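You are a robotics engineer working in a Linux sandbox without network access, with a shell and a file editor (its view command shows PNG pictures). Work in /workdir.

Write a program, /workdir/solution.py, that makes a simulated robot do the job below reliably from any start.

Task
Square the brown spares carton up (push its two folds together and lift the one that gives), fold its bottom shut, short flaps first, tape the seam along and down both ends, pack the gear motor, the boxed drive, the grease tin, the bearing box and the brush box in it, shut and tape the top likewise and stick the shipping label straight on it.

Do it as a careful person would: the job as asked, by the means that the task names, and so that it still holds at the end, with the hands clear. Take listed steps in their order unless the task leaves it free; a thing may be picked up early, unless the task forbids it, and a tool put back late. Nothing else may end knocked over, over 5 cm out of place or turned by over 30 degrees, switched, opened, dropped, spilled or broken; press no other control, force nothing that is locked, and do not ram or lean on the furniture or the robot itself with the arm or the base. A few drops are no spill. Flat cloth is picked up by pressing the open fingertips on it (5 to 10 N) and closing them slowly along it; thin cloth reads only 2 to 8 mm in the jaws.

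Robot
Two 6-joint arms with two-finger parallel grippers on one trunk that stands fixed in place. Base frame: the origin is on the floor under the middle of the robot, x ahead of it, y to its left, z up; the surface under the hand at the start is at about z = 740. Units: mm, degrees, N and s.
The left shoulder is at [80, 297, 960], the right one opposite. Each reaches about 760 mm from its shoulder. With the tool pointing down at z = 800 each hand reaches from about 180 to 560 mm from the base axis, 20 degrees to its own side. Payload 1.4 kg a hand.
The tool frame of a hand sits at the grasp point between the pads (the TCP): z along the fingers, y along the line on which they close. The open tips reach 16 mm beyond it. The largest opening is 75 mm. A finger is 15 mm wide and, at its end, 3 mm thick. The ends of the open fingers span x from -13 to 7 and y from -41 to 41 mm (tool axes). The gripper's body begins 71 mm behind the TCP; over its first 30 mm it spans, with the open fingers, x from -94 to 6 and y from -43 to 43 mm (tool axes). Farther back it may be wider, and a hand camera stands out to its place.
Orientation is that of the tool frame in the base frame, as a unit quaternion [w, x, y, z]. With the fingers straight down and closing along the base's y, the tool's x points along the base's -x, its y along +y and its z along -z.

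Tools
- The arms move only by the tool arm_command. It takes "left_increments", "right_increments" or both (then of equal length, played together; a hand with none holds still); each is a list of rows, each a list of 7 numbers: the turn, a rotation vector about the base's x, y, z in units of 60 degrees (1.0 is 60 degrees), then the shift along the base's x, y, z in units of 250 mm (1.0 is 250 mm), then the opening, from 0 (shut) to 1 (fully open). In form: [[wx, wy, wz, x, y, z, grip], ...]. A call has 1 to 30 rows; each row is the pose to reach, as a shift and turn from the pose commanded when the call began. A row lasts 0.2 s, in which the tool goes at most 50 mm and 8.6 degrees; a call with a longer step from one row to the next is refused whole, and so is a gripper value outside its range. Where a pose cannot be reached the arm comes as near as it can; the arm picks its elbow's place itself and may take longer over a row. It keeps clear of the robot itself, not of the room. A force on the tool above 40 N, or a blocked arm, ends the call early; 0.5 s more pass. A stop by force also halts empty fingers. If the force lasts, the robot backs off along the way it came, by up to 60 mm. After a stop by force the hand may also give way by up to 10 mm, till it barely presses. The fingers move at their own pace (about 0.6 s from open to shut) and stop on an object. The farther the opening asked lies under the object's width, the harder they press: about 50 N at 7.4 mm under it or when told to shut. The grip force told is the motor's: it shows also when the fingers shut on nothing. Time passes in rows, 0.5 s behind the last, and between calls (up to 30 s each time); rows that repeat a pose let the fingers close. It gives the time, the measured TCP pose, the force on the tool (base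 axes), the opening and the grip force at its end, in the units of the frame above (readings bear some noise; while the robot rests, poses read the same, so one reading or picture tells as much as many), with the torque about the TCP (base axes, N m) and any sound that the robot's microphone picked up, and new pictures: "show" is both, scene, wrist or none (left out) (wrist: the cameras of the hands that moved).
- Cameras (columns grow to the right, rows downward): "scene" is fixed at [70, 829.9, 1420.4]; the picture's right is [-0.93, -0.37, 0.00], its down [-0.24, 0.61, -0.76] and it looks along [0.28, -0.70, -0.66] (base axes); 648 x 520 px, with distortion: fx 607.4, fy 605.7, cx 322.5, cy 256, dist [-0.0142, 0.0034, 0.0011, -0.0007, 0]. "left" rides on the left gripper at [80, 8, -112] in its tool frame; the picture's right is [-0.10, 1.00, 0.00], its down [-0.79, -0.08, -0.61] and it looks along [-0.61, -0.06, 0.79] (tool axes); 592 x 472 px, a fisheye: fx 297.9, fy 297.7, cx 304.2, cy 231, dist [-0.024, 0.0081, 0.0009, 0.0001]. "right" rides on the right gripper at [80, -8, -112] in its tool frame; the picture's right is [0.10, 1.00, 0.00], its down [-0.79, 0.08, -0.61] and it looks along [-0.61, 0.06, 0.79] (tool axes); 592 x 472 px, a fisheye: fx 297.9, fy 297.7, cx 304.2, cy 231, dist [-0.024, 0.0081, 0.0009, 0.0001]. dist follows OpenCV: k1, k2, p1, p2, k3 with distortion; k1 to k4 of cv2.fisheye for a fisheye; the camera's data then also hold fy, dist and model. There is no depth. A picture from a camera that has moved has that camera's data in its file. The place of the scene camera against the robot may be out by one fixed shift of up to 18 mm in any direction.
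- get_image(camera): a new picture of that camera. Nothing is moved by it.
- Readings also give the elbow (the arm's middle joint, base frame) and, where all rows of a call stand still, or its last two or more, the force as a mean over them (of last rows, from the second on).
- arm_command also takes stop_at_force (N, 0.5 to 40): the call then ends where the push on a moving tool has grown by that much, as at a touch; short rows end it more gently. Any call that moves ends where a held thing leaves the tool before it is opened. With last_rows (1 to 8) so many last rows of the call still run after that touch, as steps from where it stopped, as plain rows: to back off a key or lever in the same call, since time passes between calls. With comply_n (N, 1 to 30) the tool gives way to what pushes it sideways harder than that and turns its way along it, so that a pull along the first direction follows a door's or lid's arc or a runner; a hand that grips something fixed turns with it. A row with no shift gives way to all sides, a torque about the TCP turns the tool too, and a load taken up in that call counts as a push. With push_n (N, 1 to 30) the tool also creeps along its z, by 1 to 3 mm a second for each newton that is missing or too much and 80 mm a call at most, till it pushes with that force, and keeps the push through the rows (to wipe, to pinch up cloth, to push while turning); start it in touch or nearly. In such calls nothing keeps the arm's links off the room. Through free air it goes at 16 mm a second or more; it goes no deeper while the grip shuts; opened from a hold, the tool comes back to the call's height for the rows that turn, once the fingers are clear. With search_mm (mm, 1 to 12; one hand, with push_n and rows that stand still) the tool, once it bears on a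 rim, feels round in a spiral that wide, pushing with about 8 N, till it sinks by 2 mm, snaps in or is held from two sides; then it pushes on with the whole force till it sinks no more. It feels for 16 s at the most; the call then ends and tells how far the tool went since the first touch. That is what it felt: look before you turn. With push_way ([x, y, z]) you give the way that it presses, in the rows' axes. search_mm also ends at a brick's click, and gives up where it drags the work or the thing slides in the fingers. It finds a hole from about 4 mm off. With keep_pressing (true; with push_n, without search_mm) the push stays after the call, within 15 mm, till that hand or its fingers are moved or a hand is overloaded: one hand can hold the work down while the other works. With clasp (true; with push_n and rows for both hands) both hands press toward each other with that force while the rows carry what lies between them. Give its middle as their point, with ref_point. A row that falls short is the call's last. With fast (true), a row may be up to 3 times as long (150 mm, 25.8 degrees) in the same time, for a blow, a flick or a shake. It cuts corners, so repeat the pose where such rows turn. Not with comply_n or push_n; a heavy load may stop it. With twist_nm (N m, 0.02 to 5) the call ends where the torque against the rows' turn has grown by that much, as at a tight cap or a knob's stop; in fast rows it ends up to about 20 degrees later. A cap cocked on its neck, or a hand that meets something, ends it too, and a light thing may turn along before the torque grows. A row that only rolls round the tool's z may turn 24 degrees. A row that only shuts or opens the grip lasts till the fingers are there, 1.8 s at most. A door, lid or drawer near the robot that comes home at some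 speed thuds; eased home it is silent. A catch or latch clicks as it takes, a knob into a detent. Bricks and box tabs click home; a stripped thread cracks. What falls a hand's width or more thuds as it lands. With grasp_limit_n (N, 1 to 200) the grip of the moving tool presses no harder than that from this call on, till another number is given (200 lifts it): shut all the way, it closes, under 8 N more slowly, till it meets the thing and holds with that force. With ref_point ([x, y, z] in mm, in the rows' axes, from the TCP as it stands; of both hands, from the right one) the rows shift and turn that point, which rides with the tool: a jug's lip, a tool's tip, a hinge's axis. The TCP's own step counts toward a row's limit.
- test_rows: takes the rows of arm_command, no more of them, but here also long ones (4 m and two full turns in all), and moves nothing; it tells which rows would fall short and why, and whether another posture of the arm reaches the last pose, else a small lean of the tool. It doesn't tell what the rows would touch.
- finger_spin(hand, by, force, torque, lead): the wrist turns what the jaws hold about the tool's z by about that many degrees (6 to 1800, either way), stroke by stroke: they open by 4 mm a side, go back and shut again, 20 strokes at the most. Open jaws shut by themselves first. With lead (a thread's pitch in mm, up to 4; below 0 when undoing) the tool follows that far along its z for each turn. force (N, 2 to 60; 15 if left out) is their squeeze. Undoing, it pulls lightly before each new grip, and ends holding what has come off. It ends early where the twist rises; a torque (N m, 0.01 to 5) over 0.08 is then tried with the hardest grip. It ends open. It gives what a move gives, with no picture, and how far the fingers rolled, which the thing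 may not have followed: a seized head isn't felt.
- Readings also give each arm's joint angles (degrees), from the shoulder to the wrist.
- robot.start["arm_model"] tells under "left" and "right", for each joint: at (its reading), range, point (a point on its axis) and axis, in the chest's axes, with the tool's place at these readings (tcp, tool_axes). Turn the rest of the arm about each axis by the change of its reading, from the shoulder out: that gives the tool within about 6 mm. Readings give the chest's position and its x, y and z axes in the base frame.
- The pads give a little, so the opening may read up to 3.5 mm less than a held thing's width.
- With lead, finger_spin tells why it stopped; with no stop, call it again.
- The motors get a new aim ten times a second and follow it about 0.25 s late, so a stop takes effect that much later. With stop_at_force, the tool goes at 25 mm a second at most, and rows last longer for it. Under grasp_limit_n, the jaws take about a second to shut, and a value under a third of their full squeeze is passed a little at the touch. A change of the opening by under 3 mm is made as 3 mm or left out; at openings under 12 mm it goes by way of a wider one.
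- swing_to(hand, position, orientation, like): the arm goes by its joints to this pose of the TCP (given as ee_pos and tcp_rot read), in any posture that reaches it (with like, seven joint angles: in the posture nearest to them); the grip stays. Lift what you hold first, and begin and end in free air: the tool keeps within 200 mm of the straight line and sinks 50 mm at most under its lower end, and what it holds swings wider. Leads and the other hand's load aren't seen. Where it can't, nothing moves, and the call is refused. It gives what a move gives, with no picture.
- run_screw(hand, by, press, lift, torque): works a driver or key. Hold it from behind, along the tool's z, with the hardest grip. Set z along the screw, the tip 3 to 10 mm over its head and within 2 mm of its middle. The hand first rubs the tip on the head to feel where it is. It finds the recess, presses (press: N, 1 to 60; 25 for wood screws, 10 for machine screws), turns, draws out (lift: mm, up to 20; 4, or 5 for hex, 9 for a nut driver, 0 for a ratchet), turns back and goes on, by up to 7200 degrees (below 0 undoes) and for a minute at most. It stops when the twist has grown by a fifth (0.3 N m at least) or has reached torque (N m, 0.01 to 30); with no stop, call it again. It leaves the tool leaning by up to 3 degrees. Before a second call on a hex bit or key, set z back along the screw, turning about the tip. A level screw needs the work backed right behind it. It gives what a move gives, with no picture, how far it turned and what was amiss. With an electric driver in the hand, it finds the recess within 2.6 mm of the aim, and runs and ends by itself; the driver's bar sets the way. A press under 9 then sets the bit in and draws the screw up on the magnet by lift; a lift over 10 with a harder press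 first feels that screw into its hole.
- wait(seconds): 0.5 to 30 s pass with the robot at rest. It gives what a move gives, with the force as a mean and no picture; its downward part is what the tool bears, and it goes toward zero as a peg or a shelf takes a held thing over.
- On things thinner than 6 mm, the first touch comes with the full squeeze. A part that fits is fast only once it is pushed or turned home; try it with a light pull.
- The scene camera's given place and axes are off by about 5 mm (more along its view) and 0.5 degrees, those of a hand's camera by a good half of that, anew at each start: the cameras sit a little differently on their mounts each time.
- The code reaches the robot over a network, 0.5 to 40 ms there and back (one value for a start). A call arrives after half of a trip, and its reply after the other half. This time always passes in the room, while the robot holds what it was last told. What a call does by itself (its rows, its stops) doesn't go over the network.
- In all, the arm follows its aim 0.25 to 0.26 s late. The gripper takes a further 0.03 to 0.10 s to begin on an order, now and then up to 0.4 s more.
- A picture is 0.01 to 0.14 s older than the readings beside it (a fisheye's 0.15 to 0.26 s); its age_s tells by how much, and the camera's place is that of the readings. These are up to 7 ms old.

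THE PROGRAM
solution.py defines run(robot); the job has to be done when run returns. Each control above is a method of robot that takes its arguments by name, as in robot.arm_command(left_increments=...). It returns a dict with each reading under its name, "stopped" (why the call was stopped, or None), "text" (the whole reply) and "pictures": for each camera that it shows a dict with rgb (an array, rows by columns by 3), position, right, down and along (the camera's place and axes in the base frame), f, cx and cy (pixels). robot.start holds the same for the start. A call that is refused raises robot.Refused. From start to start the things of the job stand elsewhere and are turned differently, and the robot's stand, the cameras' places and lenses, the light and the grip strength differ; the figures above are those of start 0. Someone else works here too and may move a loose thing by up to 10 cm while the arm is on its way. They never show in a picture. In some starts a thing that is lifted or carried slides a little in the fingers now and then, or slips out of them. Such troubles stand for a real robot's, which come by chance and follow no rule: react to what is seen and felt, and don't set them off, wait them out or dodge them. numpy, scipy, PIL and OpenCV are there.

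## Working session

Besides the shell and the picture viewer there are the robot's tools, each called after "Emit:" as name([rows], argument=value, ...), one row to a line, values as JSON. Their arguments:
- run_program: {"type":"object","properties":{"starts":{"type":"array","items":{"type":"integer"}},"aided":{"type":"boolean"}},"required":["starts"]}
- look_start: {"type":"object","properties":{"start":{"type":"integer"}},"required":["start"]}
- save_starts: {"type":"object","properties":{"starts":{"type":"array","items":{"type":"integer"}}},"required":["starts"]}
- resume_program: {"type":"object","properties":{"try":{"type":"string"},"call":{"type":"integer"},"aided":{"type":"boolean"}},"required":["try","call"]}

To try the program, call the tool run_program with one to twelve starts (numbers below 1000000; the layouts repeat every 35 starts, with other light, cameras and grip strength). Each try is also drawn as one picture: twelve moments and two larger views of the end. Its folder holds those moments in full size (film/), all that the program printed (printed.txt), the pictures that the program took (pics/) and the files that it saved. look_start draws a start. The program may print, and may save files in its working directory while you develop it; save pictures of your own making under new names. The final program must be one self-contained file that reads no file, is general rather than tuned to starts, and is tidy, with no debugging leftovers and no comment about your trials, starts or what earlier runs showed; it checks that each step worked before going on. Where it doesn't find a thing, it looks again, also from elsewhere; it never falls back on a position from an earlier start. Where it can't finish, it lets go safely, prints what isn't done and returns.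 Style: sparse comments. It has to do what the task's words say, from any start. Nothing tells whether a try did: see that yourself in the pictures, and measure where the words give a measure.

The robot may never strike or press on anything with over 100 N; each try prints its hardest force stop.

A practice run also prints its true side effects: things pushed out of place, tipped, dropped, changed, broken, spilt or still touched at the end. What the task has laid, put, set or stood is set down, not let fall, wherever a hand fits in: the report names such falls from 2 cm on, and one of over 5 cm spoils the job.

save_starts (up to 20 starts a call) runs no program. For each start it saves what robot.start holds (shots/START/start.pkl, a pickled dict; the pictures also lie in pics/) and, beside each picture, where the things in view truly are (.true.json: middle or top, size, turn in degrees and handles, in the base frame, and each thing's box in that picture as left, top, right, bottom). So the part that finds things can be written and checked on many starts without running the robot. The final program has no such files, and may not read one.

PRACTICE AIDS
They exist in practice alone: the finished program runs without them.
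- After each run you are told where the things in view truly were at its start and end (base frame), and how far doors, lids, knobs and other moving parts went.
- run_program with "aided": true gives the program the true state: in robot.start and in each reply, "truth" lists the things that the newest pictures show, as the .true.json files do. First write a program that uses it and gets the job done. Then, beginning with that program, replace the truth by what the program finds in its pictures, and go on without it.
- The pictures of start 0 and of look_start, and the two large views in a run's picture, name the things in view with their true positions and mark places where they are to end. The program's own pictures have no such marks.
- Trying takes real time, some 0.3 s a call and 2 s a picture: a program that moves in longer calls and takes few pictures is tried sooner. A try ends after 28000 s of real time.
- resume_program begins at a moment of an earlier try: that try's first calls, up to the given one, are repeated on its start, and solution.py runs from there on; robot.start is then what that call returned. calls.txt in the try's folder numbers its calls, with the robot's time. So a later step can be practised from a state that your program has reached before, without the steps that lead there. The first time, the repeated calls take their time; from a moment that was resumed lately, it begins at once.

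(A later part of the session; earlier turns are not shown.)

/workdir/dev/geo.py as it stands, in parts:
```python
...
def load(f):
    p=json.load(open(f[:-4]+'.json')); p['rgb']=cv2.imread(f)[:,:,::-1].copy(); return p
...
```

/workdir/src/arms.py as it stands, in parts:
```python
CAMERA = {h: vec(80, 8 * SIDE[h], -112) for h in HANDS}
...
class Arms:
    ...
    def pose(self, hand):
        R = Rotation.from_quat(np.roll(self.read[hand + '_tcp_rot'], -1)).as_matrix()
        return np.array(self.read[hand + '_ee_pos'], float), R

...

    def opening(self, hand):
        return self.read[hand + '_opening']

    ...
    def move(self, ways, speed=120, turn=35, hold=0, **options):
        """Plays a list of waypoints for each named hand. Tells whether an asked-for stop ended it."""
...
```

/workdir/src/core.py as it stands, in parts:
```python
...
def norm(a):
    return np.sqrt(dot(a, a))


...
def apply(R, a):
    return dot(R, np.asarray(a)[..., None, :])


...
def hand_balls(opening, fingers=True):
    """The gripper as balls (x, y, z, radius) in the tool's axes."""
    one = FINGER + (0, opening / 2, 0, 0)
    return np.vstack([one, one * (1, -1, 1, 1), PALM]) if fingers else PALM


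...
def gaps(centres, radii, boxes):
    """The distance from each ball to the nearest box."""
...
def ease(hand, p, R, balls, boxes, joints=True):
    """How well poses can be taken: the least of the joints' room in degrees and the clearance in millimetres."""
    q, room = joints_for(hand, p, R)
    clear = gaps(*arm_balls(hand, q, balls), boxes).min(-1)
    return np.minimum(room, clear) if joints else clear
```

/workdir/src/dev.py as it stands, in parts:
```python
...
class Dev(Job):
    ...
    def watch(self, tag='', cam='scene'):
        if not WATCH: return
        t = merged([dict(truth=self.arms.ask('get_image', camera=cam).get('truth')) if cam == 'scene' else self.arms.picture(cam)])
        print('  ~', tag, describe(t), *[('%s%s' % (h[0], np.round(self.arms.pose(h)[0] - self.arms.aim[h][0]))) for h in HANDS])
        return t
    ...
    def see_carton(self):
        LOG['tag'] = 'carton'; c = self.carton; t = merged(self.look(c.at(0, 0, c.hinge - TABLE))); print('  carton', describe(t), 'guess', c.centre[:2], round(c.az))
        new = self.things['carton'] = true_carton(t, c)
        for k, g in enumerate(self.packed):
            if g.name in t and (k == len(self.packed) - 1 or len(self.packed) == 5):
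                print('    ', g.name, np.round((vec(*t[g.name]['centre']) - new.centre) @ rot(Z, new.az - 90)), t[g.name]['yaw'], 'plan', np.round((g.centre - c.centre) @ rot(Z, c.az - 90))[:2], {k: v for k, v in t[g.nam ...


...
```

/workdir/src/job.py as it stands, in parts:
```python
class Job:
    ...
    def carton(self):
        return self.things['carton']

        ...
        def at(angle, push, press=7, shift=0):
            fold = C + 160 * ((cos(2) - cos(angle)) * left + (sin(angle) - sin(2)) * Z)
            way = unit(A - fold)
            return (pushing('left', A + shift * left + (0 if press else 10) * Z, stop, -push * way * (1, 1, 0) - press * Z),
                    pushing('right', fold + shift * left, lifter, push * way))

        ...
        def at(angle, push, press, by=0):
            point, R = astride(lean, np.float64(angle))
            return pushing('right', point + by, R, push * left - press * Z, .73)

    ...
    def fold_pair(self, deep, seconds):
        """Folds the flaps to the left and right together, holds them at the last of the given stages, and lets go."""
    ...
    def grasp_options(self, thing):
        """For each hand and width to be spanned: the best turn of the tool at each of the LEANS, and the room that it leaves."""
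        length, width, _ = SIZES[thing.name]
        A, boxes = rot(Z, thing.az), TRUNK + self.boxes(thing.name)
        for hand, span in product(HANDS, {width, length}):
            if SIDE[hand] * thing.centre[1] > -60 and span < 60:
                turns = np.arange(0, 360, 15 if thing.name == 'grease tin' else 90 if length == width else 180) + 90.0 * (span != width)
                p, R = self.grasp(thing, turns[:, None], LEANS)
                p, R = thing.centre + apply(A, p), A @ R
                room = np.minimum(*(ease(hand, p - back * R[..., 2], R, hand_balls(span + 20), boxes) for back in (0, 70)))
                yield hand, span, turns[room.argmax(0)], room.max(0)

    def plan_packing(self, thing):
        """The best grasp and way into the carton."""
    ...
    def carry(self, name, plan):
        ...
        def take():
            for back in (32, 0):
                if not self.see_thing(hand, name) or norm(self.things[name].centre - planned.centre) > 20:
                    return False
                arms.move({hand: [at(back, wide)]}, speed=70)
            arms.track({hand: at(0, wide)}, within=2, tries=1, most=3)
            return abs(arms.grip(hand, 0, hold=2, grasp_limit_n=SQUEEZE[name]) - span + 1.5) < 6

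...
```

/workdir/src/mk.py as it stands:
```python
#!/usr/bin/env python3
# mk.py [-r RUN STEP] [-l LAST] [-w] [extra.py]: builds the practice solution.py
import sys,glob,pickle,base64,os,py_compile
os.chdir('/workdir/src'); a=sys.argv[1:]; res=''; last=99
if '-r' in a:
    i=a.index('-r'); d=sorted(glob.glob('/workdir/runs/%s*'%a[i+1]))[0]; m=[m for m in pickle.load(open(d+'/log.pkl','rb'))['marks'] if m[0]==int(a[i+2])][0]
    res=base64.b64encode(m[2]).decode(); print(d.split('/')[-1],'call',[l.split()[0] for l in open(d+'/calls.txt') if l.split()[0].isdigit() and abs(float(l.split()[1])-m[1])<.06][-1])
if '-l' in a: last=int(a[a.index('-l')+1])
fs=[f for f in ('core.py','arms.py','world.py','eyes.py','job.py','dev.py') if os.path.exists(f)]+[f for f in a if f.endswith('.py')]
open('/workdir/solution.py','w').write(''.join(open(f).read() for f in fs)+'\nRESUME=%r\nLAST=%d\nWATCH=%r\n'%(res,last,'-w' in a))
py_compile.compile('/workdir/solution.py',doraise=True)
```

View /workdir/runs/074_start5/film.png

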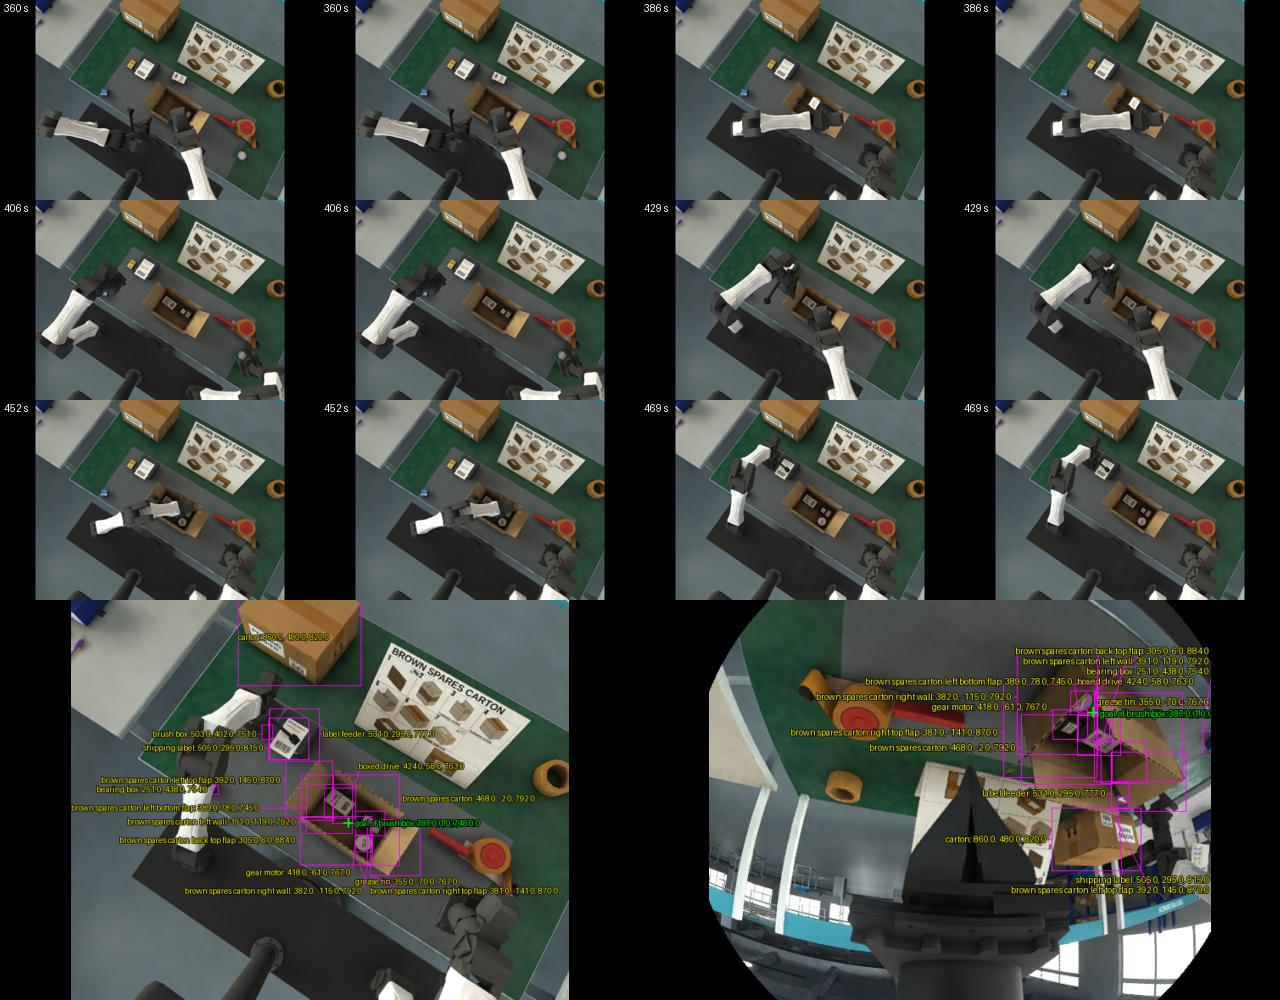

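```bash
cd /workdir; python - <<'E'
import pickle,numpy as np
np.set_printoptions(precision=2,suppress=True)
for r in ('073','074'):
    L=pickle.load(open('runs/%s_start5/log.pkl'%r,'rb'))['shots']
    for s in L[-2:]:
        if s['tag']=='brush box': print(r,s['tag'],s['poses']['left'][0],s['poses']['left'][1][:,2],s['poses']['left'][2], s['poses']['right'][0])
E
cat runs/074_start5/printed.txt | tail -4 | cut -c1-400
```

```text
073 brush box [500.4 368.6 835.6] [ 0.01  0.34 -0.94] 74.8 [ 289.9 -289.5 1038.6]
074 brush box [507.1 355.  828.5] [ 0.05  0.3  -0.95] 74.5 [ 292.6 -289.5 1038. ]
074 brush box [513.7 362.4 825.3] [ 0.08  0.28 -0.96] 74.0 [ 292.6 -289.5 1038. ]
[17] pack the brush box t=459
  plan left -9.3 [10.4 26.  10.  25.3  3.5] [ 20.   -0.2   7.6  -2.1  -0.1 -10.2  -9.5   0.1   0.3  12.2 -21.9   8. ]
   >> 469 stopped in row 3 (left hand): the force on the tool passed i s are from after the stop); the commanded pose is now the measured one
FAILED stopped in row 3 (left hand): the force on the tool passed its limit at 258 N (the readings are from after the stop); the commanded pose is now the measured one ['<lambda>:1096', 'pack:1082', 'carry:1053']
```

View /tmp/m.png

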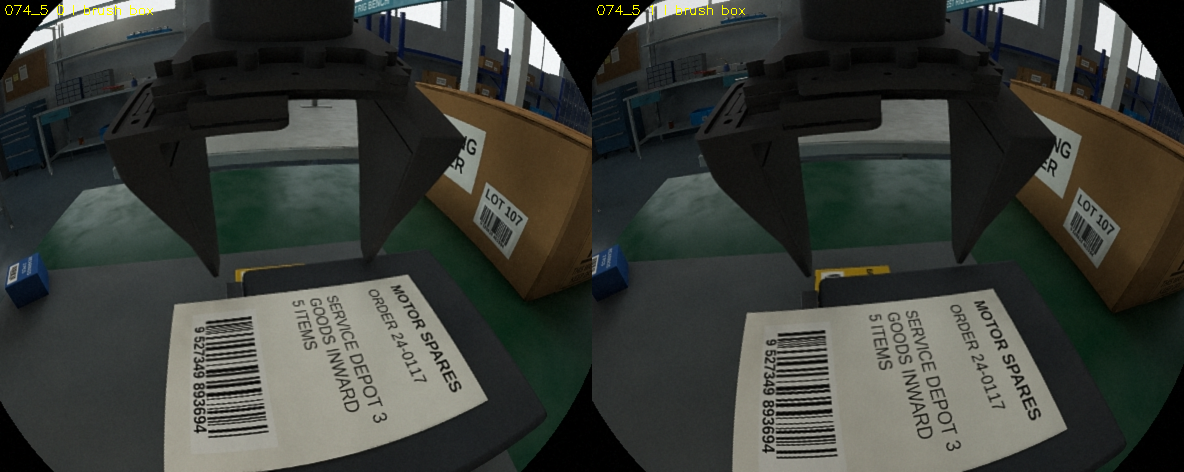

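```bash
cd /workdir/src; python - <<'E'
s=open('job.py').read()
s=s.replace("""                arms.move({hand: [at(back, wide)]}, speed=70)
            arms.track""","""                arms.move({hand: [at(back, wide)]}, speed=45)
                if arms.off(hand) > 13:
                    return False
            arms.track""")
s=s.replace("""                room = np.minimum(*(ease(hand, p - back * R[..., 2], R, hand_balls(span + 20), boxes) for back in (0, 70)))
""","""                room = np.minimum(*(ease(hand, p - back * R[..., 2], R, hand_balls(span + 20), boxes) for back in (0, 70)))
                sight = p[..., None, :] + np.linspace(.1, .7, 7)[:, None] * apply(R, CAMERA[hand])[..., None, :]
                room = np.minimum(room, gaps(sight, 0, boxes).min(-1) - 8)
""")
open('job.py','w').write(s)
s=open('arms.py').read()
s=s.replace("""    def opening(self, hand):""","""    def off(self, hand):
        return norm(self.pose(hand)[0] - self.aim[hand][0])

    def opening(self, hand):""")
open('arms.py','w').write(s)
E
./mk.py -w -r 072 14 -l 20
```

```text
072_start5 call 189
```

Emit:
resume_program(try="072_start5", call=189, aided=true)

```text
start 5: the program ran to its end; ended at 581 s after 109 calls; force stops 0; side effects: none; picture: runs/075_start5/film.png
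truly, at the start (base frame, mm): brown spares carton middle [385.0, 80.0, 742.0], turned -90.0 degrees; gear motor middle [311.0, -405.0, 760.0], turned -94.0 degrees; brown spares carton inside top [340.0, 80.0, 823.0], turned -90.0 degrees; boxed drive middle [587.0, 87.0, 756.0], turned -173.0 degrees; grease tin middle [374.0, -472.0, 760.0], turned 178.0 degrees; bearing box middle [252.0, 440.0, 754.0], turned -60.0 degrees; brush box middle [502.0, 400.0, 751.0], turned -91.0 degrees; shipping label middle [505.0, 295.0, 815.0], turned -90.0 degrees; label feeder middle [531.0, 295.0, 777.0], turned -90.0 degrees; brown spares carton left wall middle [385.0, 115.0, 748.0], turned to 2.0 degrees (shut 90.0, open 0.0); red tape gun middle [409.0, -296.0, 769.0], turned 10.0 degrees; brown spares carton left bottom flap middle [298.0, 115.0, 748.0], turned to 0.0 degrees (shut 90.0, open 0.0); brown spares carton left top flap middle [472.0, 115.0, 748.0], turned to 0.0 degrees (shut 90.0, open 0.0); brown spares carton front bottom flap middle [294.0, 80.0, 742.0], turned to 0.0 degrees (shut 90.0, open 0.0); brown spares carton front top flap middle [476.0, 80.0, 742.0], turned to 0.0 degrees (shut 90.0, open 0.0); brown spares carton right bottom flap middle [298.0, -115.0, 745.0], turned to -0.0 degrees (shut 90.0, open 0.0)
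truly, at the end (base frame, mm): brown spares carton middle [425.0, 62.0, 792.0], turned -28.0 degrees; gear motor middle [455.0, -12.0, 767.0], turned 61.0 degrees; brown spares carton inside top [387.0, -10.0, 748.0], turned -28.0 degrees; boxed drive middle [351.0, 46.0, 763.0], turned 59.0 degrees; grease tin middle [436.0, -69.0, 767.0], turned 85.0 degrees; brush box middle [372.0, -36.0, 755.0], turned -119.0 degrees; shipping label middle [505.0, 295.0, 815.0], turned -90.0 degrees; brown spares carton back top flap middle [347.0, -81.0, 884.0], turned to 0.6 degrees (shut 90.0, open 0.0); brown spares carton front top flap middle [426.0, 62.0, 884.0], turned to -0.4 degrees (shut 90.0, open 0.0); brown spares carton left top flap middle [318.0, 26.0, 848.0], turned to 77.9 degrees (shut 90.0, open 0.0); brown spares carton right top flap middle [454.0, -45.0, 848.0], turned to 77.9 degrees (shut 90.0, open 0.0); brown spares carton back wall middle [347.0, -81.0, 792.0], turned to 89.4 degrees (shut 90.0, open 0.0); brown spares carton left wall middle [283.0, 45.0, 792.0], turned to 90.6 degrees (shut 90.0, open 0.0); brown spares carton right wall middle [489.0, -65.0, 792.0], turned to 90.6 degrees (shut 90.0, open 0.0); brown spares carton left bottom flap middle [319.0, 26.0, 745.0], turned to 89.7 degrees (shut 90.0, open 0.0); brown spares carton back bottom flap middle [366.0, -46.0, 742.0], turned to 90.0 degrees (shut 90.0, open 0.0)
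truly, parts that move: brown spares carton left wall turns from 90 (shut) to 0 (open) degrees: 2 at the start, 2 to 90.6 on the way, 90.6 at the end; brown spares carton left bottom flap turns from 90 (shut) to 0 (open) degrees: 0 at the start, 0 to 89.9 on the way, 89.7 at the end; brown spares carton left top flap turns from 90 (shut) to 0 (open) degrees: 0 at the start, -40 to 128.9 on the way, 77.9 at the end; brown spares carton front bottom flap turns from 90 (shut) to 0 (open) degrees: 0 at the start, 0 to 90.2 on the way, 90 at the end; brown spares carton front top flap turns from 90 (shut) to 0 (open) degrees: 0 at the start, -0.4 to 0.9 on the way, -0.4 at the end; brown spares carton right bottom flap turns from 90 (shut) to 0 (open) degrees: -0 at the start, -0 to 89.9 on the way, 89.7 at the end; brown spares carton back top flap turns from 90 (shut) to 0 (open) degrees: 0.5 at the start, -0.9 to 0.6 on the way, 0.6 at the end; brown spares carton right top flap turns from 90 (shut) to 0 (open) degrees: -40.7 at the start, -40.7 to 128.9 on the way, 77.9 at the end
8   0.3   0.3  24.4  17.3   1. ]
  lifted 49.0 [-1.2  2.  -3.8]
  down [0.9 3.  1.5]
  carton c[384.  -2. 792.] az90 tip180 lean-0 w[90.6] lt=-40 rb=89 rt=-40 guess [383.   -1.1] 89
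     grease tin [-29. -72.  27.] 23.0 plan [-28. -76.] {'tilt': 0}
[16] pack the bearing box t=431
  plan left -7.3 [34.7 23.4  8.9 23.8  4.7] [-13.8  -0.1   5.4  -5.    1.1   5.8  -6.4   0.3  -0.3  34.9 -17.6   5.3]
  lifted 41.9 [-3.2 -0.8 -4.1]
  down [-0.8 -1.3  1.3]
  carton c[384.  -2. 792.] az90 tip180 lean0 w[90.6] lb=89 lt=-40 rt=-40 guess [384.1  -2.1] 90
     bearing box [-29.  67.  21.] -90.0 plan [-31.  67.] {'tilt': 0}
[17] pack the brush box t=458
  plan left -9.9 [ 6.3 27.4  9.1 23.1  3.6] [ 19.   -0.    6.9   1.7   9.8  -9.3  -9.7   0.1   0.4  13.9 -16.9   6.8]
  thing [564. 428.] -1.0 guess [502. 400.] -1
  plan left -3.2 [ 6.9 18.2 11.2 31.4 10.2] [ 9.6 -0.7  3.6  0.1 -0.2 -2.9 -6.   0.1 -0.2 11.9 -9.3  0.6]
  lifted 35.2 [ 0.  -0.2  0.4]
  down [-0.8 -0.1  1.8]
  carton c[384.  -2. 792.] az90 tip180 lean-0 w[90.6] lt=-40 rb=89 rt=-40 guess [383.9  -1.9] 90
     gear motor [ 31. -62.  27.] 0.0 plan [ 38. -57.] {'tilt': 0}
     boxed drive [33. 57. 23.] -3.0 plan [34. 58.] {'tilt': 0}
     grease tin [-29. -72.  27.] 23.0 plan [-30. -74.] {'tilt': 0}
     bearing box [-29.  67.  21.] -90.0 plan [-30.  67.] {'tilt': 0}
     brush box [-30.  -0.  14.] 179.0 plan [-30.   0.] {'tilt': 0}
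[18] fold the short top flaps t=509
  fork [29.3  0.5  0.4] 12.8
  folded 2.4
  ~ over c[384.  -2. 792.] az90 tip180 lean0 w[90.6] bb=90 lb=89 lt=128 rb=89 rt=128 l[  9. -17.   7.] r[ 8. 21.  9.]
  carton c[384.  -2. 792.] az90 tip180 lean0 w[90.6] lb=89 lt=77 rt=77 guess [384.1  -2.1] 90
     gear motor [ 30. -62.  27.] 0.0 plan [ 37. -57.] {'tilt': 0}
     boxed drive [33. 57. 23.] -3.0 plan [34. 58.] {'tilt': 0}
     grease tin [-29. -72.  27.] 23.0 plan [-30. -74.] {'tilt': 0}
     bearing box [-29.  67.  21.] -89.0 plan [-31.  67.] {'tilt': 0}
     brush box [-30.  -0.  14.] 179.0 plan [-31.   0.] {'tilt': 0}
[19] turn the carton t=562
  turn 13.2 left 155.0
  carton c[386. -10. 792.] az-28 tip180 lean0 w[90.6] lb=89 lt=77 rt=77 guess [385.1  -0.2] -25
     gear motor [-31.  62.  27.] 61.0 plan [38. 58.] {'tilt': 0}
     boxed drive [-33. -57.  23.] 59.0 plan [-65.   6.] {'tilt': 0}
     grease tin [28. 72. 27.] 85.0 plan [82.  4.] {'tilt': 0}
     bearing box [ 29. -67.  21.] -28.0 plan [-46. -56.] {'tilt': 0}
     brush box [30.  0. 15.] -119.0 plan [ 15. -28.] {'tilt': 0}
```

```bash
cd /workdir/src; sed -i 's/if g.name in t and (k == len(self.packed) - 1 or len(self.packed) == 5):/if g.name in t and k == len(self.packed) - 1 and "pack" in LOG["step"]:/; s/LOG\[.tag.\] = name; print(.\[%d\]/LOG["tag"] = LOG["step"] = name; print('"'"'[%d]/' dev.py; grep -n 'LOG\["step"\]' dev.py | cut -c1-150; ./mk.py -w -r 075 20
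```

```text
116:            if g.name in t and k == len(self.packed) - 1 and "pack" in LOG["step"]:
127:                LOG["tag"] = LOG["step"] = name; print('[%d] %s t=%.0f' % (k, name, job.arms.read['time_s'])); step()
075_start5 call 297
```

Emit:
resume_program(try="075_start5", call=298, aided=true)

```text
start 5: the program ran to its end; ended at 590 s after 5 calls; force stops 1, the hardest at 44 N; side effects: so carton back top is still touched; so carton front top is still touched; picture: runs/076_start5/film.png
truly, at the start (base frame, mm): brown spares carton middle [385.0, 80.0, 742.0], turned -90.0 degrees; gear motor middle [311.0, -405.0, 760.0], turned -94.0 degrees; brown spares carton inside top [340.0, 80.0, 823.0], turned -90.0 degrees; boxed drive middle [587.0, 87.0, 756.0], turned -173.0 degrees; grease tin middle [374.0, -472.0, 760.0], turned 178.0 degrees; bearing box middle [252.0, 440.0, 754.0], turned -60.0 degrees; brush box middle [502.0, 400.0, 751.0], turned -91.0 degrees; shipping label middle [505.0, 295.0, 815.0], turned -90.0 degrees; label feeder middle [531.0, 295.0, 777.0], turned -90.0 degrees; brown spares carton left wall middle [385.0, 115.0, 748.0], turned to 2.0 degrees (shut 90.0, open 0.0); red tape gun middle [409.0, -296.0, 769.0], turned 10.0 degrees; brown spares carton left bottom flap middle [298.0, 115.0, 748.0], turned to 0.0 degrees (shut 90.0, open 0.0); brown spares carton left top flap middle [472.0, 115.0, 748.0], turned to 0.0 degrees (shut 90.0, open 0.0); brown spares carton front bottom flap middle [294.0, 80.0, 742.0], turned to 0.0 degrees (shut 90.0, open 0.0); brown spares carton front top flap middle [476.0, 80.0, 742.0], turned to 0.0 degrees (shut 90.0, open 0.0); brown spares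 carton right bottom flap middle [298.0, -115.0, 745.0], turned to -0.0 degrees (shut 90.0, open 0.0)
truly, at the end (base frame, mm): brown spares carton middle [440.0, 68.0, 792.0], turned -34.0 degrees; gear motor middle [462.0, -10.0, 767.0], turned 56.0 degrees; brown spares carton inside top [395.0, 0.0, 748.0], turned -34.0 degrees; boxed drive middle [366.0, 60.0, 763.0], turned 54.0 degrees; grease tin middle [438.0, -65.0, 767.0], turned 80.0 degrees; bearing box middle [322.0, 13.0, 761.0], turned -33.0 degrees; brush box middle [377.0, -24.0, 754.0], turned -125.0 degrees; shipping label middle [505.0, 295.0, 815.0], turned -90.0 degrees; brown spares carton back top flap middle [350.0, -67.0, 884.0], turned to 1.6 degrees (shut 90.0, open 0.0); brown spares carton front top flap middle [439.0, 65.0, 884.0], turned to 4.4 degrees (shut 90.0, open 0.0); brown spares carton back wall middle [349.0, -68.0, 792.0], turned to 90.1 degrees (shut 90.0, open 0.0); brown spares carton left top flap middle [331.0, 43.0, 848.0], turned to 77.7 degrees (shut 90.0, open 0.0); brown spares carton back bottom flap middle [372.0, -34.0, 742.0], turned to 90.0 degrees (shut 90.0, open 0.0); brown spares carton right top flap middle [459.0, -43.0, 848.0], turned to 77.9 degrees (shut 90.0, open 0.0); brown spares carton front bottom flap middle [418.0, 34.0, 742.0], turned to 90.0 degrees (shut 90.0, open 0.0); brown spares carton left wall middle [298.0, 65.0, 792.0], turned to 89.9 degrees (shut 90.0, open 0.0)
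truly, parts that move: brown spares carton left wall turns from 90 (shut) to 0 (open) degrees: 2 at the start, 2 to 90.6 on the way, 89.9 at the end; brown spares carton left bottom flap turns from 90 (shut) to 0 (open) degrees: 0 at the start, 0 to 89.9 on the way, 89.7 at the end; brown spares carton left top flap turns from 90 (shut) to 0 (open) degrees: 0 at the start, -40 to 128.6 on the way, 77.7 at the end; brown spares carton front bottom flap turns from 90 (shut) to 0 (open) degrees: 0 at the start, 0 to 90.2 on the way, 90 at the end; brown spares carton front top flap turns from 90 (shut) to 0 (open) degrees: 0 at the start, -0.3 to 9.1 on the way, 4.4 at the end; brown spares carton right bottom flap turns from 90 (shut) to 0 (open) degrees: -0 at the start, -0 to 89.9 on the way, 89.7 at the end; brown spares carton back top flap turns from 90 (shut) to 0 (open) degrees: 0.5 at the start, -1.1 to 9.1 on the way, 1.6 at the end; brown spares carton right top flap turns from 90 (shut) to 0 (open) degrees: -40.7 at the start, -40.7 to 128.9 on the way, 77.9 at the end
[20] fold the long top flaps t=580
  fork [12.9 11.6 -0.1] 12.9
   >> 590 stopped in row 4 (right hand): the force on the tool passed  s are from after the stop); the commanded pose is now the measured one
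FAILED stopped in row 4 (right hand): the force on the tool passed its limit at 44 N (the readings are from after the stop); the commanded pose is now the measured one ['fold_long:716', 'fold_pair:703', 'track:316']
```

```bash
cd /workdir/src; cat > /tmp/x.py <<'E'

def exp(self):
    for sec in (30, 30, 60, 120):
        arms = self.arms; w = arms.ask
        def ask(control, **a):
            if control == 'wait':
                for _ in range(sec // 30 - 1): w(control, **a)
                r = w(control, **a); self.watch('end of hold'); return r
            return w(control, **a)
        arms.ask = ask
        self.fold_pair([(54, 0, 35), (48, -24, 27), (44, -33, 23)], 30); arms.ask = w
        self.carton.flaps[::2] = 80
        self.watch('rest %d' % sec)
    arms.ask('wait', seconds=30); self.watch('later')
Dev.fold_short = exp
E
./mk.py -w -r 075 18 -l 19 /tmp/x.py
```

```text
075_start5 call 269
```

Emit:
resume_program(try="075_start5", call=270, aided=true)

```text
start 5: the program ran to its end; ended at 520 s after 1 calls; force stops 1, the hardest at 46 N; side effects: bearing box was let fall 4 cm into its place; picture: runs/077_start5/film.png
truly, at the start (base frame, mm): brown spares carton middle [385.0, 80.0, 742.0], turned -90.0 degrees; gear motor middle [311.0, -405.0, 760.0], turned -94.0 degrees; brown spares carton inside top [340.0, 80.0, 823.0], turned -90.0 degrees; boxed drive middle [587.0, 87.0, 756.0], turned -173.0 degrees; grease tin middle [374.0, -472.0, 760.0], turned 178.0 degrees; bearing box middle [252.0, 440.0, 754.0], turned -60.0 degrees; brush box middle [502.0, 400.0, 751.0], turned -91.0 degrees; shipping label middle [505.0, 295.0, 815.0], turned -90.0 degrees; label feeder middle [531.0, 295.0, 777.0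], turned -90.0 degrees; brown spares carton left wall middle [385.0, 115.0, 748.0], turned to 2.0 degrees (shut 90.0, open 0.0); red tape gun middle [409.0, -296.0, 769.0], turned 10.0 degrees; brown spares carton left bottom flap middle [298.0, 115.0, 748.0], turned to 0.0 degrees (shut 90.0, open 0.0); brown spares carton left top flap middle [472.0, 115.0, 748.0], turned to 0.0 degrees (shut 90.0, open 0.0); brown spares carton front bottom flap middle [294.0, 80.0, 742.0], turned to 0.0 degrees (shut 90.0, open 0.0); brown spares carton front top flap middle [476.0, 80.0, 742.0], turned to 0.0 degrees (shut 90.0, open 0.0); brown spares carton right bottom flap middle [298.0, -115.0, 745.0], turned to -0.0 degrees (shut 90.0, open 0.0)
truly, at the end (base frame, mm): brown spares carton middle [466.0, -3.0, 792.0], turned -90.0 degrees; gear motor middle [414.0, -64.0, 767.0], turned 0.0 degrees; brown spares carton inside top [384.0, -3.0, 748.0], turned -90.0 degrees; boxed drive middle [416.0, 54.0, 763.0], turned -5.0 degrees; grease tin middle [356.0, -73.0, 767.0], turned 27.0 degrees; bearing box middle [254.0, 429.0, 754.0], turned -87.0 degrees; brush box middle [502.0, 400.0, 751.0], turned -91.0 degrees; shipping label middle [505.0, 295.0, 815.0], turned -90.0 degrees; brown spares carton back top flap middle [303.0, -1.0, 884.0], turned to 0.5 degrees (shut 90.0, open 0.0); brown spares carton right top flap middle [384.0, -146.0, 870.0], turned to -40.6 degrees (shut 90.0, open 0.0); label feeder middle [531.0, 295.0, 777.0], turned -90.0 degrees; brown spares carton front top flap middle [466.0, -3.0, 884.0], turned to -0.4 degrees (shut 90.0, open 0.0); brown spares carton right wall middle [384.0, -119.0, 792.0], turned to 90.6 degrees (shut 90.0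, open 0.0); brown spares carton back wall middle [302.0, -1.0, 792.0], turned to 89.4 degrees (shut 90.0, open 0.0); brown spares carton left top flap middle [384.0, 141.0, 870.0], turned to -40.0 degrees (shut 90.0, open 0.0); brown spares carton right bottom flap middle [385.0, -78.0, 746.0], turned to 89.8 degrees (shut 90.0, open 0.0)
truly, parts that move: brown spares carton left wall turns from 90 (shut) to 0 (open) degrees: 2 at the start, 2 to 90.6 on the way, 90.6 at the end; brown spares carton left bottom flap turns from 90 (shut) to 0 (open) degrees: 0 at the start, 0 to 89.9 on the way, 89.8 at the end; brown spares carton left top flap turns from 90 (shut) to 0 (open) degrees: 0 at the start, -40 to 0 on the way, -40 at the end; brown spares carton front bottom flap turns from 90 (shut) to 0 (open) degrees: 0 at the start, 0 to 90.2 on the way, 90.1 at the end; brown spares carton front top flap turns from 90 (shut) to 0 (open) degrees: 0 at the start, -0.4 to 0.9 on the way, -0.4 at the end; brown spares carton right bottom flap turns from 90 (shut) to 0 (open) degrees: -0 at the start, -0 to 89.9 on the way, 89.8 at the end; brown spares carton back top flap turns from 90 (shut) to 0 (open) degrees: 0.5 at the start, 0.5 to 0.5 on the way, 0.5 at the end; brown spares carton right top flap turns from 90 (shut) to 0 (open) degrees: -40.7 at the start, -40.7 to -40.6 on the way, -40.6 at the end
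[18] fold the short top flaps t=516
  fork [29.3  0.5  0.4] 12.8
   >> 520 stopped in row 14 (left hand): the force on the tool passed  s are from after the stop); the commanded pose is now the measured one
FAILED stopped in row 14 (left hand): the force on the tool passed its limit at 46 N (the readings are from after the stop); the commanded pose is now the measured one ['exp:1248', 'fold_pair:700', 'travel:487']
```

```bash
cd /workdir; paste <(awk '$1+0>=189 && $1+0<=250{print $1,$2,$4}' runs/075_start5/calls.txt) <(awk '$1+0>=189 && $1+0<=250{print $2}' runs/077_start5/calls.txt) | awk '{d=$2-p; e=$4-q; if (NR>1 && (d-e>.15||e-d>.15)) print $1,$2,$3,d,e; p=$2; q=$4}'; head -3 runs/077_start5/calls.txt; grep -v '^truly' runs/075_start5/printed.txt | head -14 | cut -c1-200
```

```text
222 430.6 arm_command 3.2 2.7
233 443.7 arm_command 1.7 2.3
237 453.2 arm_command 1.1 1.5
249 469.3 arm_command 2.8 3.1
1 1.4 s arm_command
2 1.4 s get_image
3 1.4 s get_image
[14] pack the boxed drive t=360
  plan left -3.7 [ 8.3 20.5 11.3 12.1  6.9] [-22.9   0.4  -3.7  -0.5  -5.1   0.4  11.8  -0.1  -0.3  13.6 -24.4   0. ]
  lifted 49.4 [ -4.1   1.7 -10.3]
  down [-3.3 -3.6  2.7]
  carton c[383.  -1. 792.] az89 tip180 lean-0 w[90.6] lt=-40 rb=89 rt=-40 guess [382.8  -0.9] 89
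     boxed drive [29. 56. 23.] -5.0 plan [34. 57.] {'tilt': 0}
[15] pack the grease tin t=397
  plan right -6.6 [36.8 20.7  7.8 10.   6.4] [-13.2   0.1   8.   -1.6  -1.    5.6   5.8   0.3   0.3  24.4  17.3   1. ]
  lifted 49.0 [-1.2  2.  -3.8]
  down [0.9 3.  1.5]
  carton c[384.  -2. 792.] az90 tip180 lean-0 w[90.6] lt=-40 rb=89 rt=-40 guess [383.   -1.1] 89
     grease tin [-29. -72.  27.] 23.0 plan [-28. -76.] {'tilt': 0}
[16] pack the bearing box t=431
  plan left -7.3 [34.7 23.4  8.9 23.8  4.7] [-13.8  -0.1   5.4  -5.    1.1   5.8  -6.4   0.3  -0.3  34.9 -17.6   5.3]
```

```bash
cd /workdir/src; sed -i 's/^def exp(self):/def exp(self):\n    self.turn_carton(90)/; s/Dev.fold_short = exp/Dev.fold_long = exp/' /tmp/x.py; ./mk.py -w -r 075 20 -l 21 /tmp/x.py
```

```text
075_start5 call 297
```

Emit:
resume_program(try="075_start5", call=298, aided=true)

```text
start 5: the program ran to its end; ended at 924 s after 76 calls; force stops 0; side effects: none; picture: runs/078_start5/film.png
truly, at the start (base frame, mm): brown spares carton middle [385.0, 80.0, 742.0], turned -90.0 degrees; gear motor middle [311.0, -405.0, 760.0], turned -94.0 degrees; brown spares carton inside top [340.0, 80.0, 823.0], turned -90.0 degrees; boxed drive middle [587.0, 87.0, 756.0], turned -173.0 degrees; grease tin middle [374.0, -472.0, 760.0], turned 178.0 degrees; bearing box middle [252.0, 440.0, 754.0], turned -60.0 degrees; brush box middle [502.0, 400.0, 751.0], turned -91.0 degrees; shipping label middle [505.0, 295.0, 815.0], turned -90.0 degrees; label feeder middle [531.0, 295.0, 777.0], turned -90.0 degrees; brown spares carton left wall middle [385.0, 115.0, 748.0], turned to 2.0 degrees (shut 90.0, open 0.0); red tape gun middle [409.0, -296.0, 769.0], turned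 10.0 degrees; brown spares carton left bottom flap middle [298.0, 115.0, 748.0], turned to 0.0 degrees (shut 90.0, open 0.0); brown spares carton left top flap middle [472.0, 115.0, 748.0], turned to 0.0 degrees (shut 90.0, open 0.0); brown spares carton front bottom flap middle [294.0, 80.0, 742.0], turned to 0.0 degrees (shut 90.0, open 0.0); brown spares carton front top flap middle [476.0, 80.0, 742.0], turned to 0.0 degrees (shut 90.0, open 0.0); brown spares carton right bottom flap middle [298.0, -115.0, 745.0], turned to -0.0 degrees (shut 90.0, open 0.0)
truly, at the end (base frame, mm): brown spares carton middle [464.0, 7.0, 792.0], turned -89.0 degrees; gear motor middle [414.0, -55.0, 767.0], turned 1.0 degrees; brown spares carton inside top [383.0, 5.0, 748.0], turned -89.0 degrees; boxed drive middle [415.0, 64.0, 763.0], turned -2.0 degrees; grease tin middle [355.0, -67.0, 767.0], turned 25.0 degrees; brush box middle [353.0, 8.0, 754.0], turned 180.0 degrees; shipping label middle [505.0, 295.0, 815.0], turned -90.0 degrees; brown spares carton left top flap middle [381.0, 83.0, 847.0], turned to 78.4 degrees (shut 90.0, open 0.0); brown spares carton right top flap middle [385.0, -71.0, 848.0], turned to 77.9 degrees (shut 90.0, open 0.0); brown spares carton left wall middle [380.0, 123.0, 792.0], turned to 90.6 degrees (shut 90.0, open 0.0); brown spares carton right wall middle [385.0, -111.0, 792.0], turned to 90.6 degrees (shut 90.0, open 0.0); brown spares carton back top flap middle [301.0, 6.0, 884.0], turned to 0.2 degrees (shut 90.0, open 0.0); brown spares carton left bottom flap middle [381.0, 82.0, 745.0], turned to 89.7 degrees (shut 90.0, open 0.0); brown spares carton right bottom flap middle [385.0, -70.0, 745.0], turned to 89.7 degrees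 (shut 90.0, open 0.0); brown spares carton front top flap middle [465.0, 7.0, 884.0], turned to -0.3 degrees (shut 90.0, open 0.0); brown spares carton back wall middle [301.0, 6.0, 792.0], turned to 89.4 degrees (shut 90.0, open 0.0)
truly, parts that move: brown spares carton left wall turns from 90 (shut) to 0 (open) degrees: 2 at the start, 2 to 90.6 on the way, 90.6 at the end; brown spares carton left bottom flap turns from 90 (shut) to 0 (open) degrees: 0 at the start, 0 to 89.7 on the way, 89.7 at the end; brown spares carton left top flap turns from 90 (shut) to 0 (open) degrees: 0 at the start, 0 to 129.6 on the way, 78.4 at the end; brown spares carton front bottom flap turns from 90 (shut) to 0 (open) degrees: 0 at the start, 0 to 90 on the way, 90 at the end; brown spares carton front top flap turns from 90 (shut) to 0 (open) degrees: 0 at the start, -0.3 to 0 on the way, -0.3 at the end; brown spares carton right bottom flap turns from 90 (shut) to 0 (open) degrees: -0 at the start, -0 to 89.7 on the way, 89.7 at the end; brown spares carton back top flap turns from 90 (shut) to 0 (open) degrees: 0.8 at the start, -1.8 to 0.8 on the way, 0.2 at the end; brown spares carton right top flap turns from 90 (shut) to 0 (open) degrees: 77.9 at the start, 77.8 to 128.9 on the way, 77.9 at the end
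[20] fold the long top flaps t=580
  turn 13.3 left -90.0
  carton c[382.   6. 792.] az91 tip180 lean0 w[90.6] lb=89 lt=77 rb=89 rt=77 guess [385.1  -0.2] 90
  fork [29.   0.7  0.5] 12.8
  folded 2.1
  ~ over c[383.   6. 792.] az91 tip180 lean0 w[90.6] bb=90 lb=89 lt=127 rb=89 rt=128 l[ 1. -8.  9.] r[ 3. 10. 12.]
  ~ end of hold c[383.   6. 792.] az91 tip180 lean0 w[90.6] bb=90 lb=89 lt=127 rb=89 rt=128 l[ 1. -8.  9.] r[ 3. 11. 12.]
  ~ rest 30 c[382.   6. 792.] az91 tip180 lean0 w[90.6] lb=89 lt=77 rb=89 rt=77 l[-2. -0. -1.] r[-1.  3. -1.]
  fork [29.   0.7  0.5] 12.8
  folded 2.2
  ~ over c[383.   6. 792.] az91 tip180 lean0 w[90.6] bb=90 lb=89 lt=127 rb=89 rt=128 l[-1. -9.  9.] r[0. 9. 9.]
  ~ end of hold c[383.   6. 792.] az91 tip180 lean0 w[90.6] bb=90 lb=89 lt=127 rb=89 rt=128 l[-1. -9.  9.] r[0. 9. 9.]
  ~ rest 30 c[382.   6. 792.] az91 tip180 lean0 w[90.6] lb=89 lt=77 rb=89 rt=77 l[-2. -1. -1.] r[-1.  1. -1.]
  fork [29.   0.7  0.5] 12.8
  folded 2.3
  ~ over c[383.   6. 792.] az91 tip180 lean0 w[90.6] bb=90 lb=89 lt=129 rb=89 rt=128 l[-2. -9.  8.] r[ 3. 12. 10.]
  ~ end of hold c[383.   6. 792.] az91 tip180 lean0 w[90.6] bb=90 lb=89 lt=129 rb=89 rt=128 l[-1. -9.  8.] r[ 3. 12. 10.]
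  ~ rest 60 c[382.   6. 792.] az91 tip180 lean0 w[90.6] lb=89 lt=78 rb=89 rt=77 l[-1. -2.  1.] r[-0.  1. -0.]
  fork [29.   0.7  0.5] 12.8
  folded 1.9
  ~ over c[383.   6. 792.] az91 tip180 lean0 w[90.6] bb=90 lb=89 lt=127 rb=89 rt=128 l[-0. -8.  9.] r[-1.  9. 10.]
  ~ end of hold c[383.   6. 792.] az91 tip180 lean0 w[90.6] bb=90 lb=89 lt=128 rb=89 rt=128 l[ 0. -9.  9.] r[-0.  9.  9.]
  ~ rest 120 c[382.   6. 792.] az91 tip180 lean0 w[90.6] lb=89 lt=78 rb=89 rt=77 l[-3. -1. -1.] r[-0. -0. -1.]
  ~ later c[382.   6. 792.] az91 tip180 lean0 w[90.6] lb=89 lt=78 rb=89 rt=77 l[-2. -1. -0.] r[ 1. -0. -0.]
```

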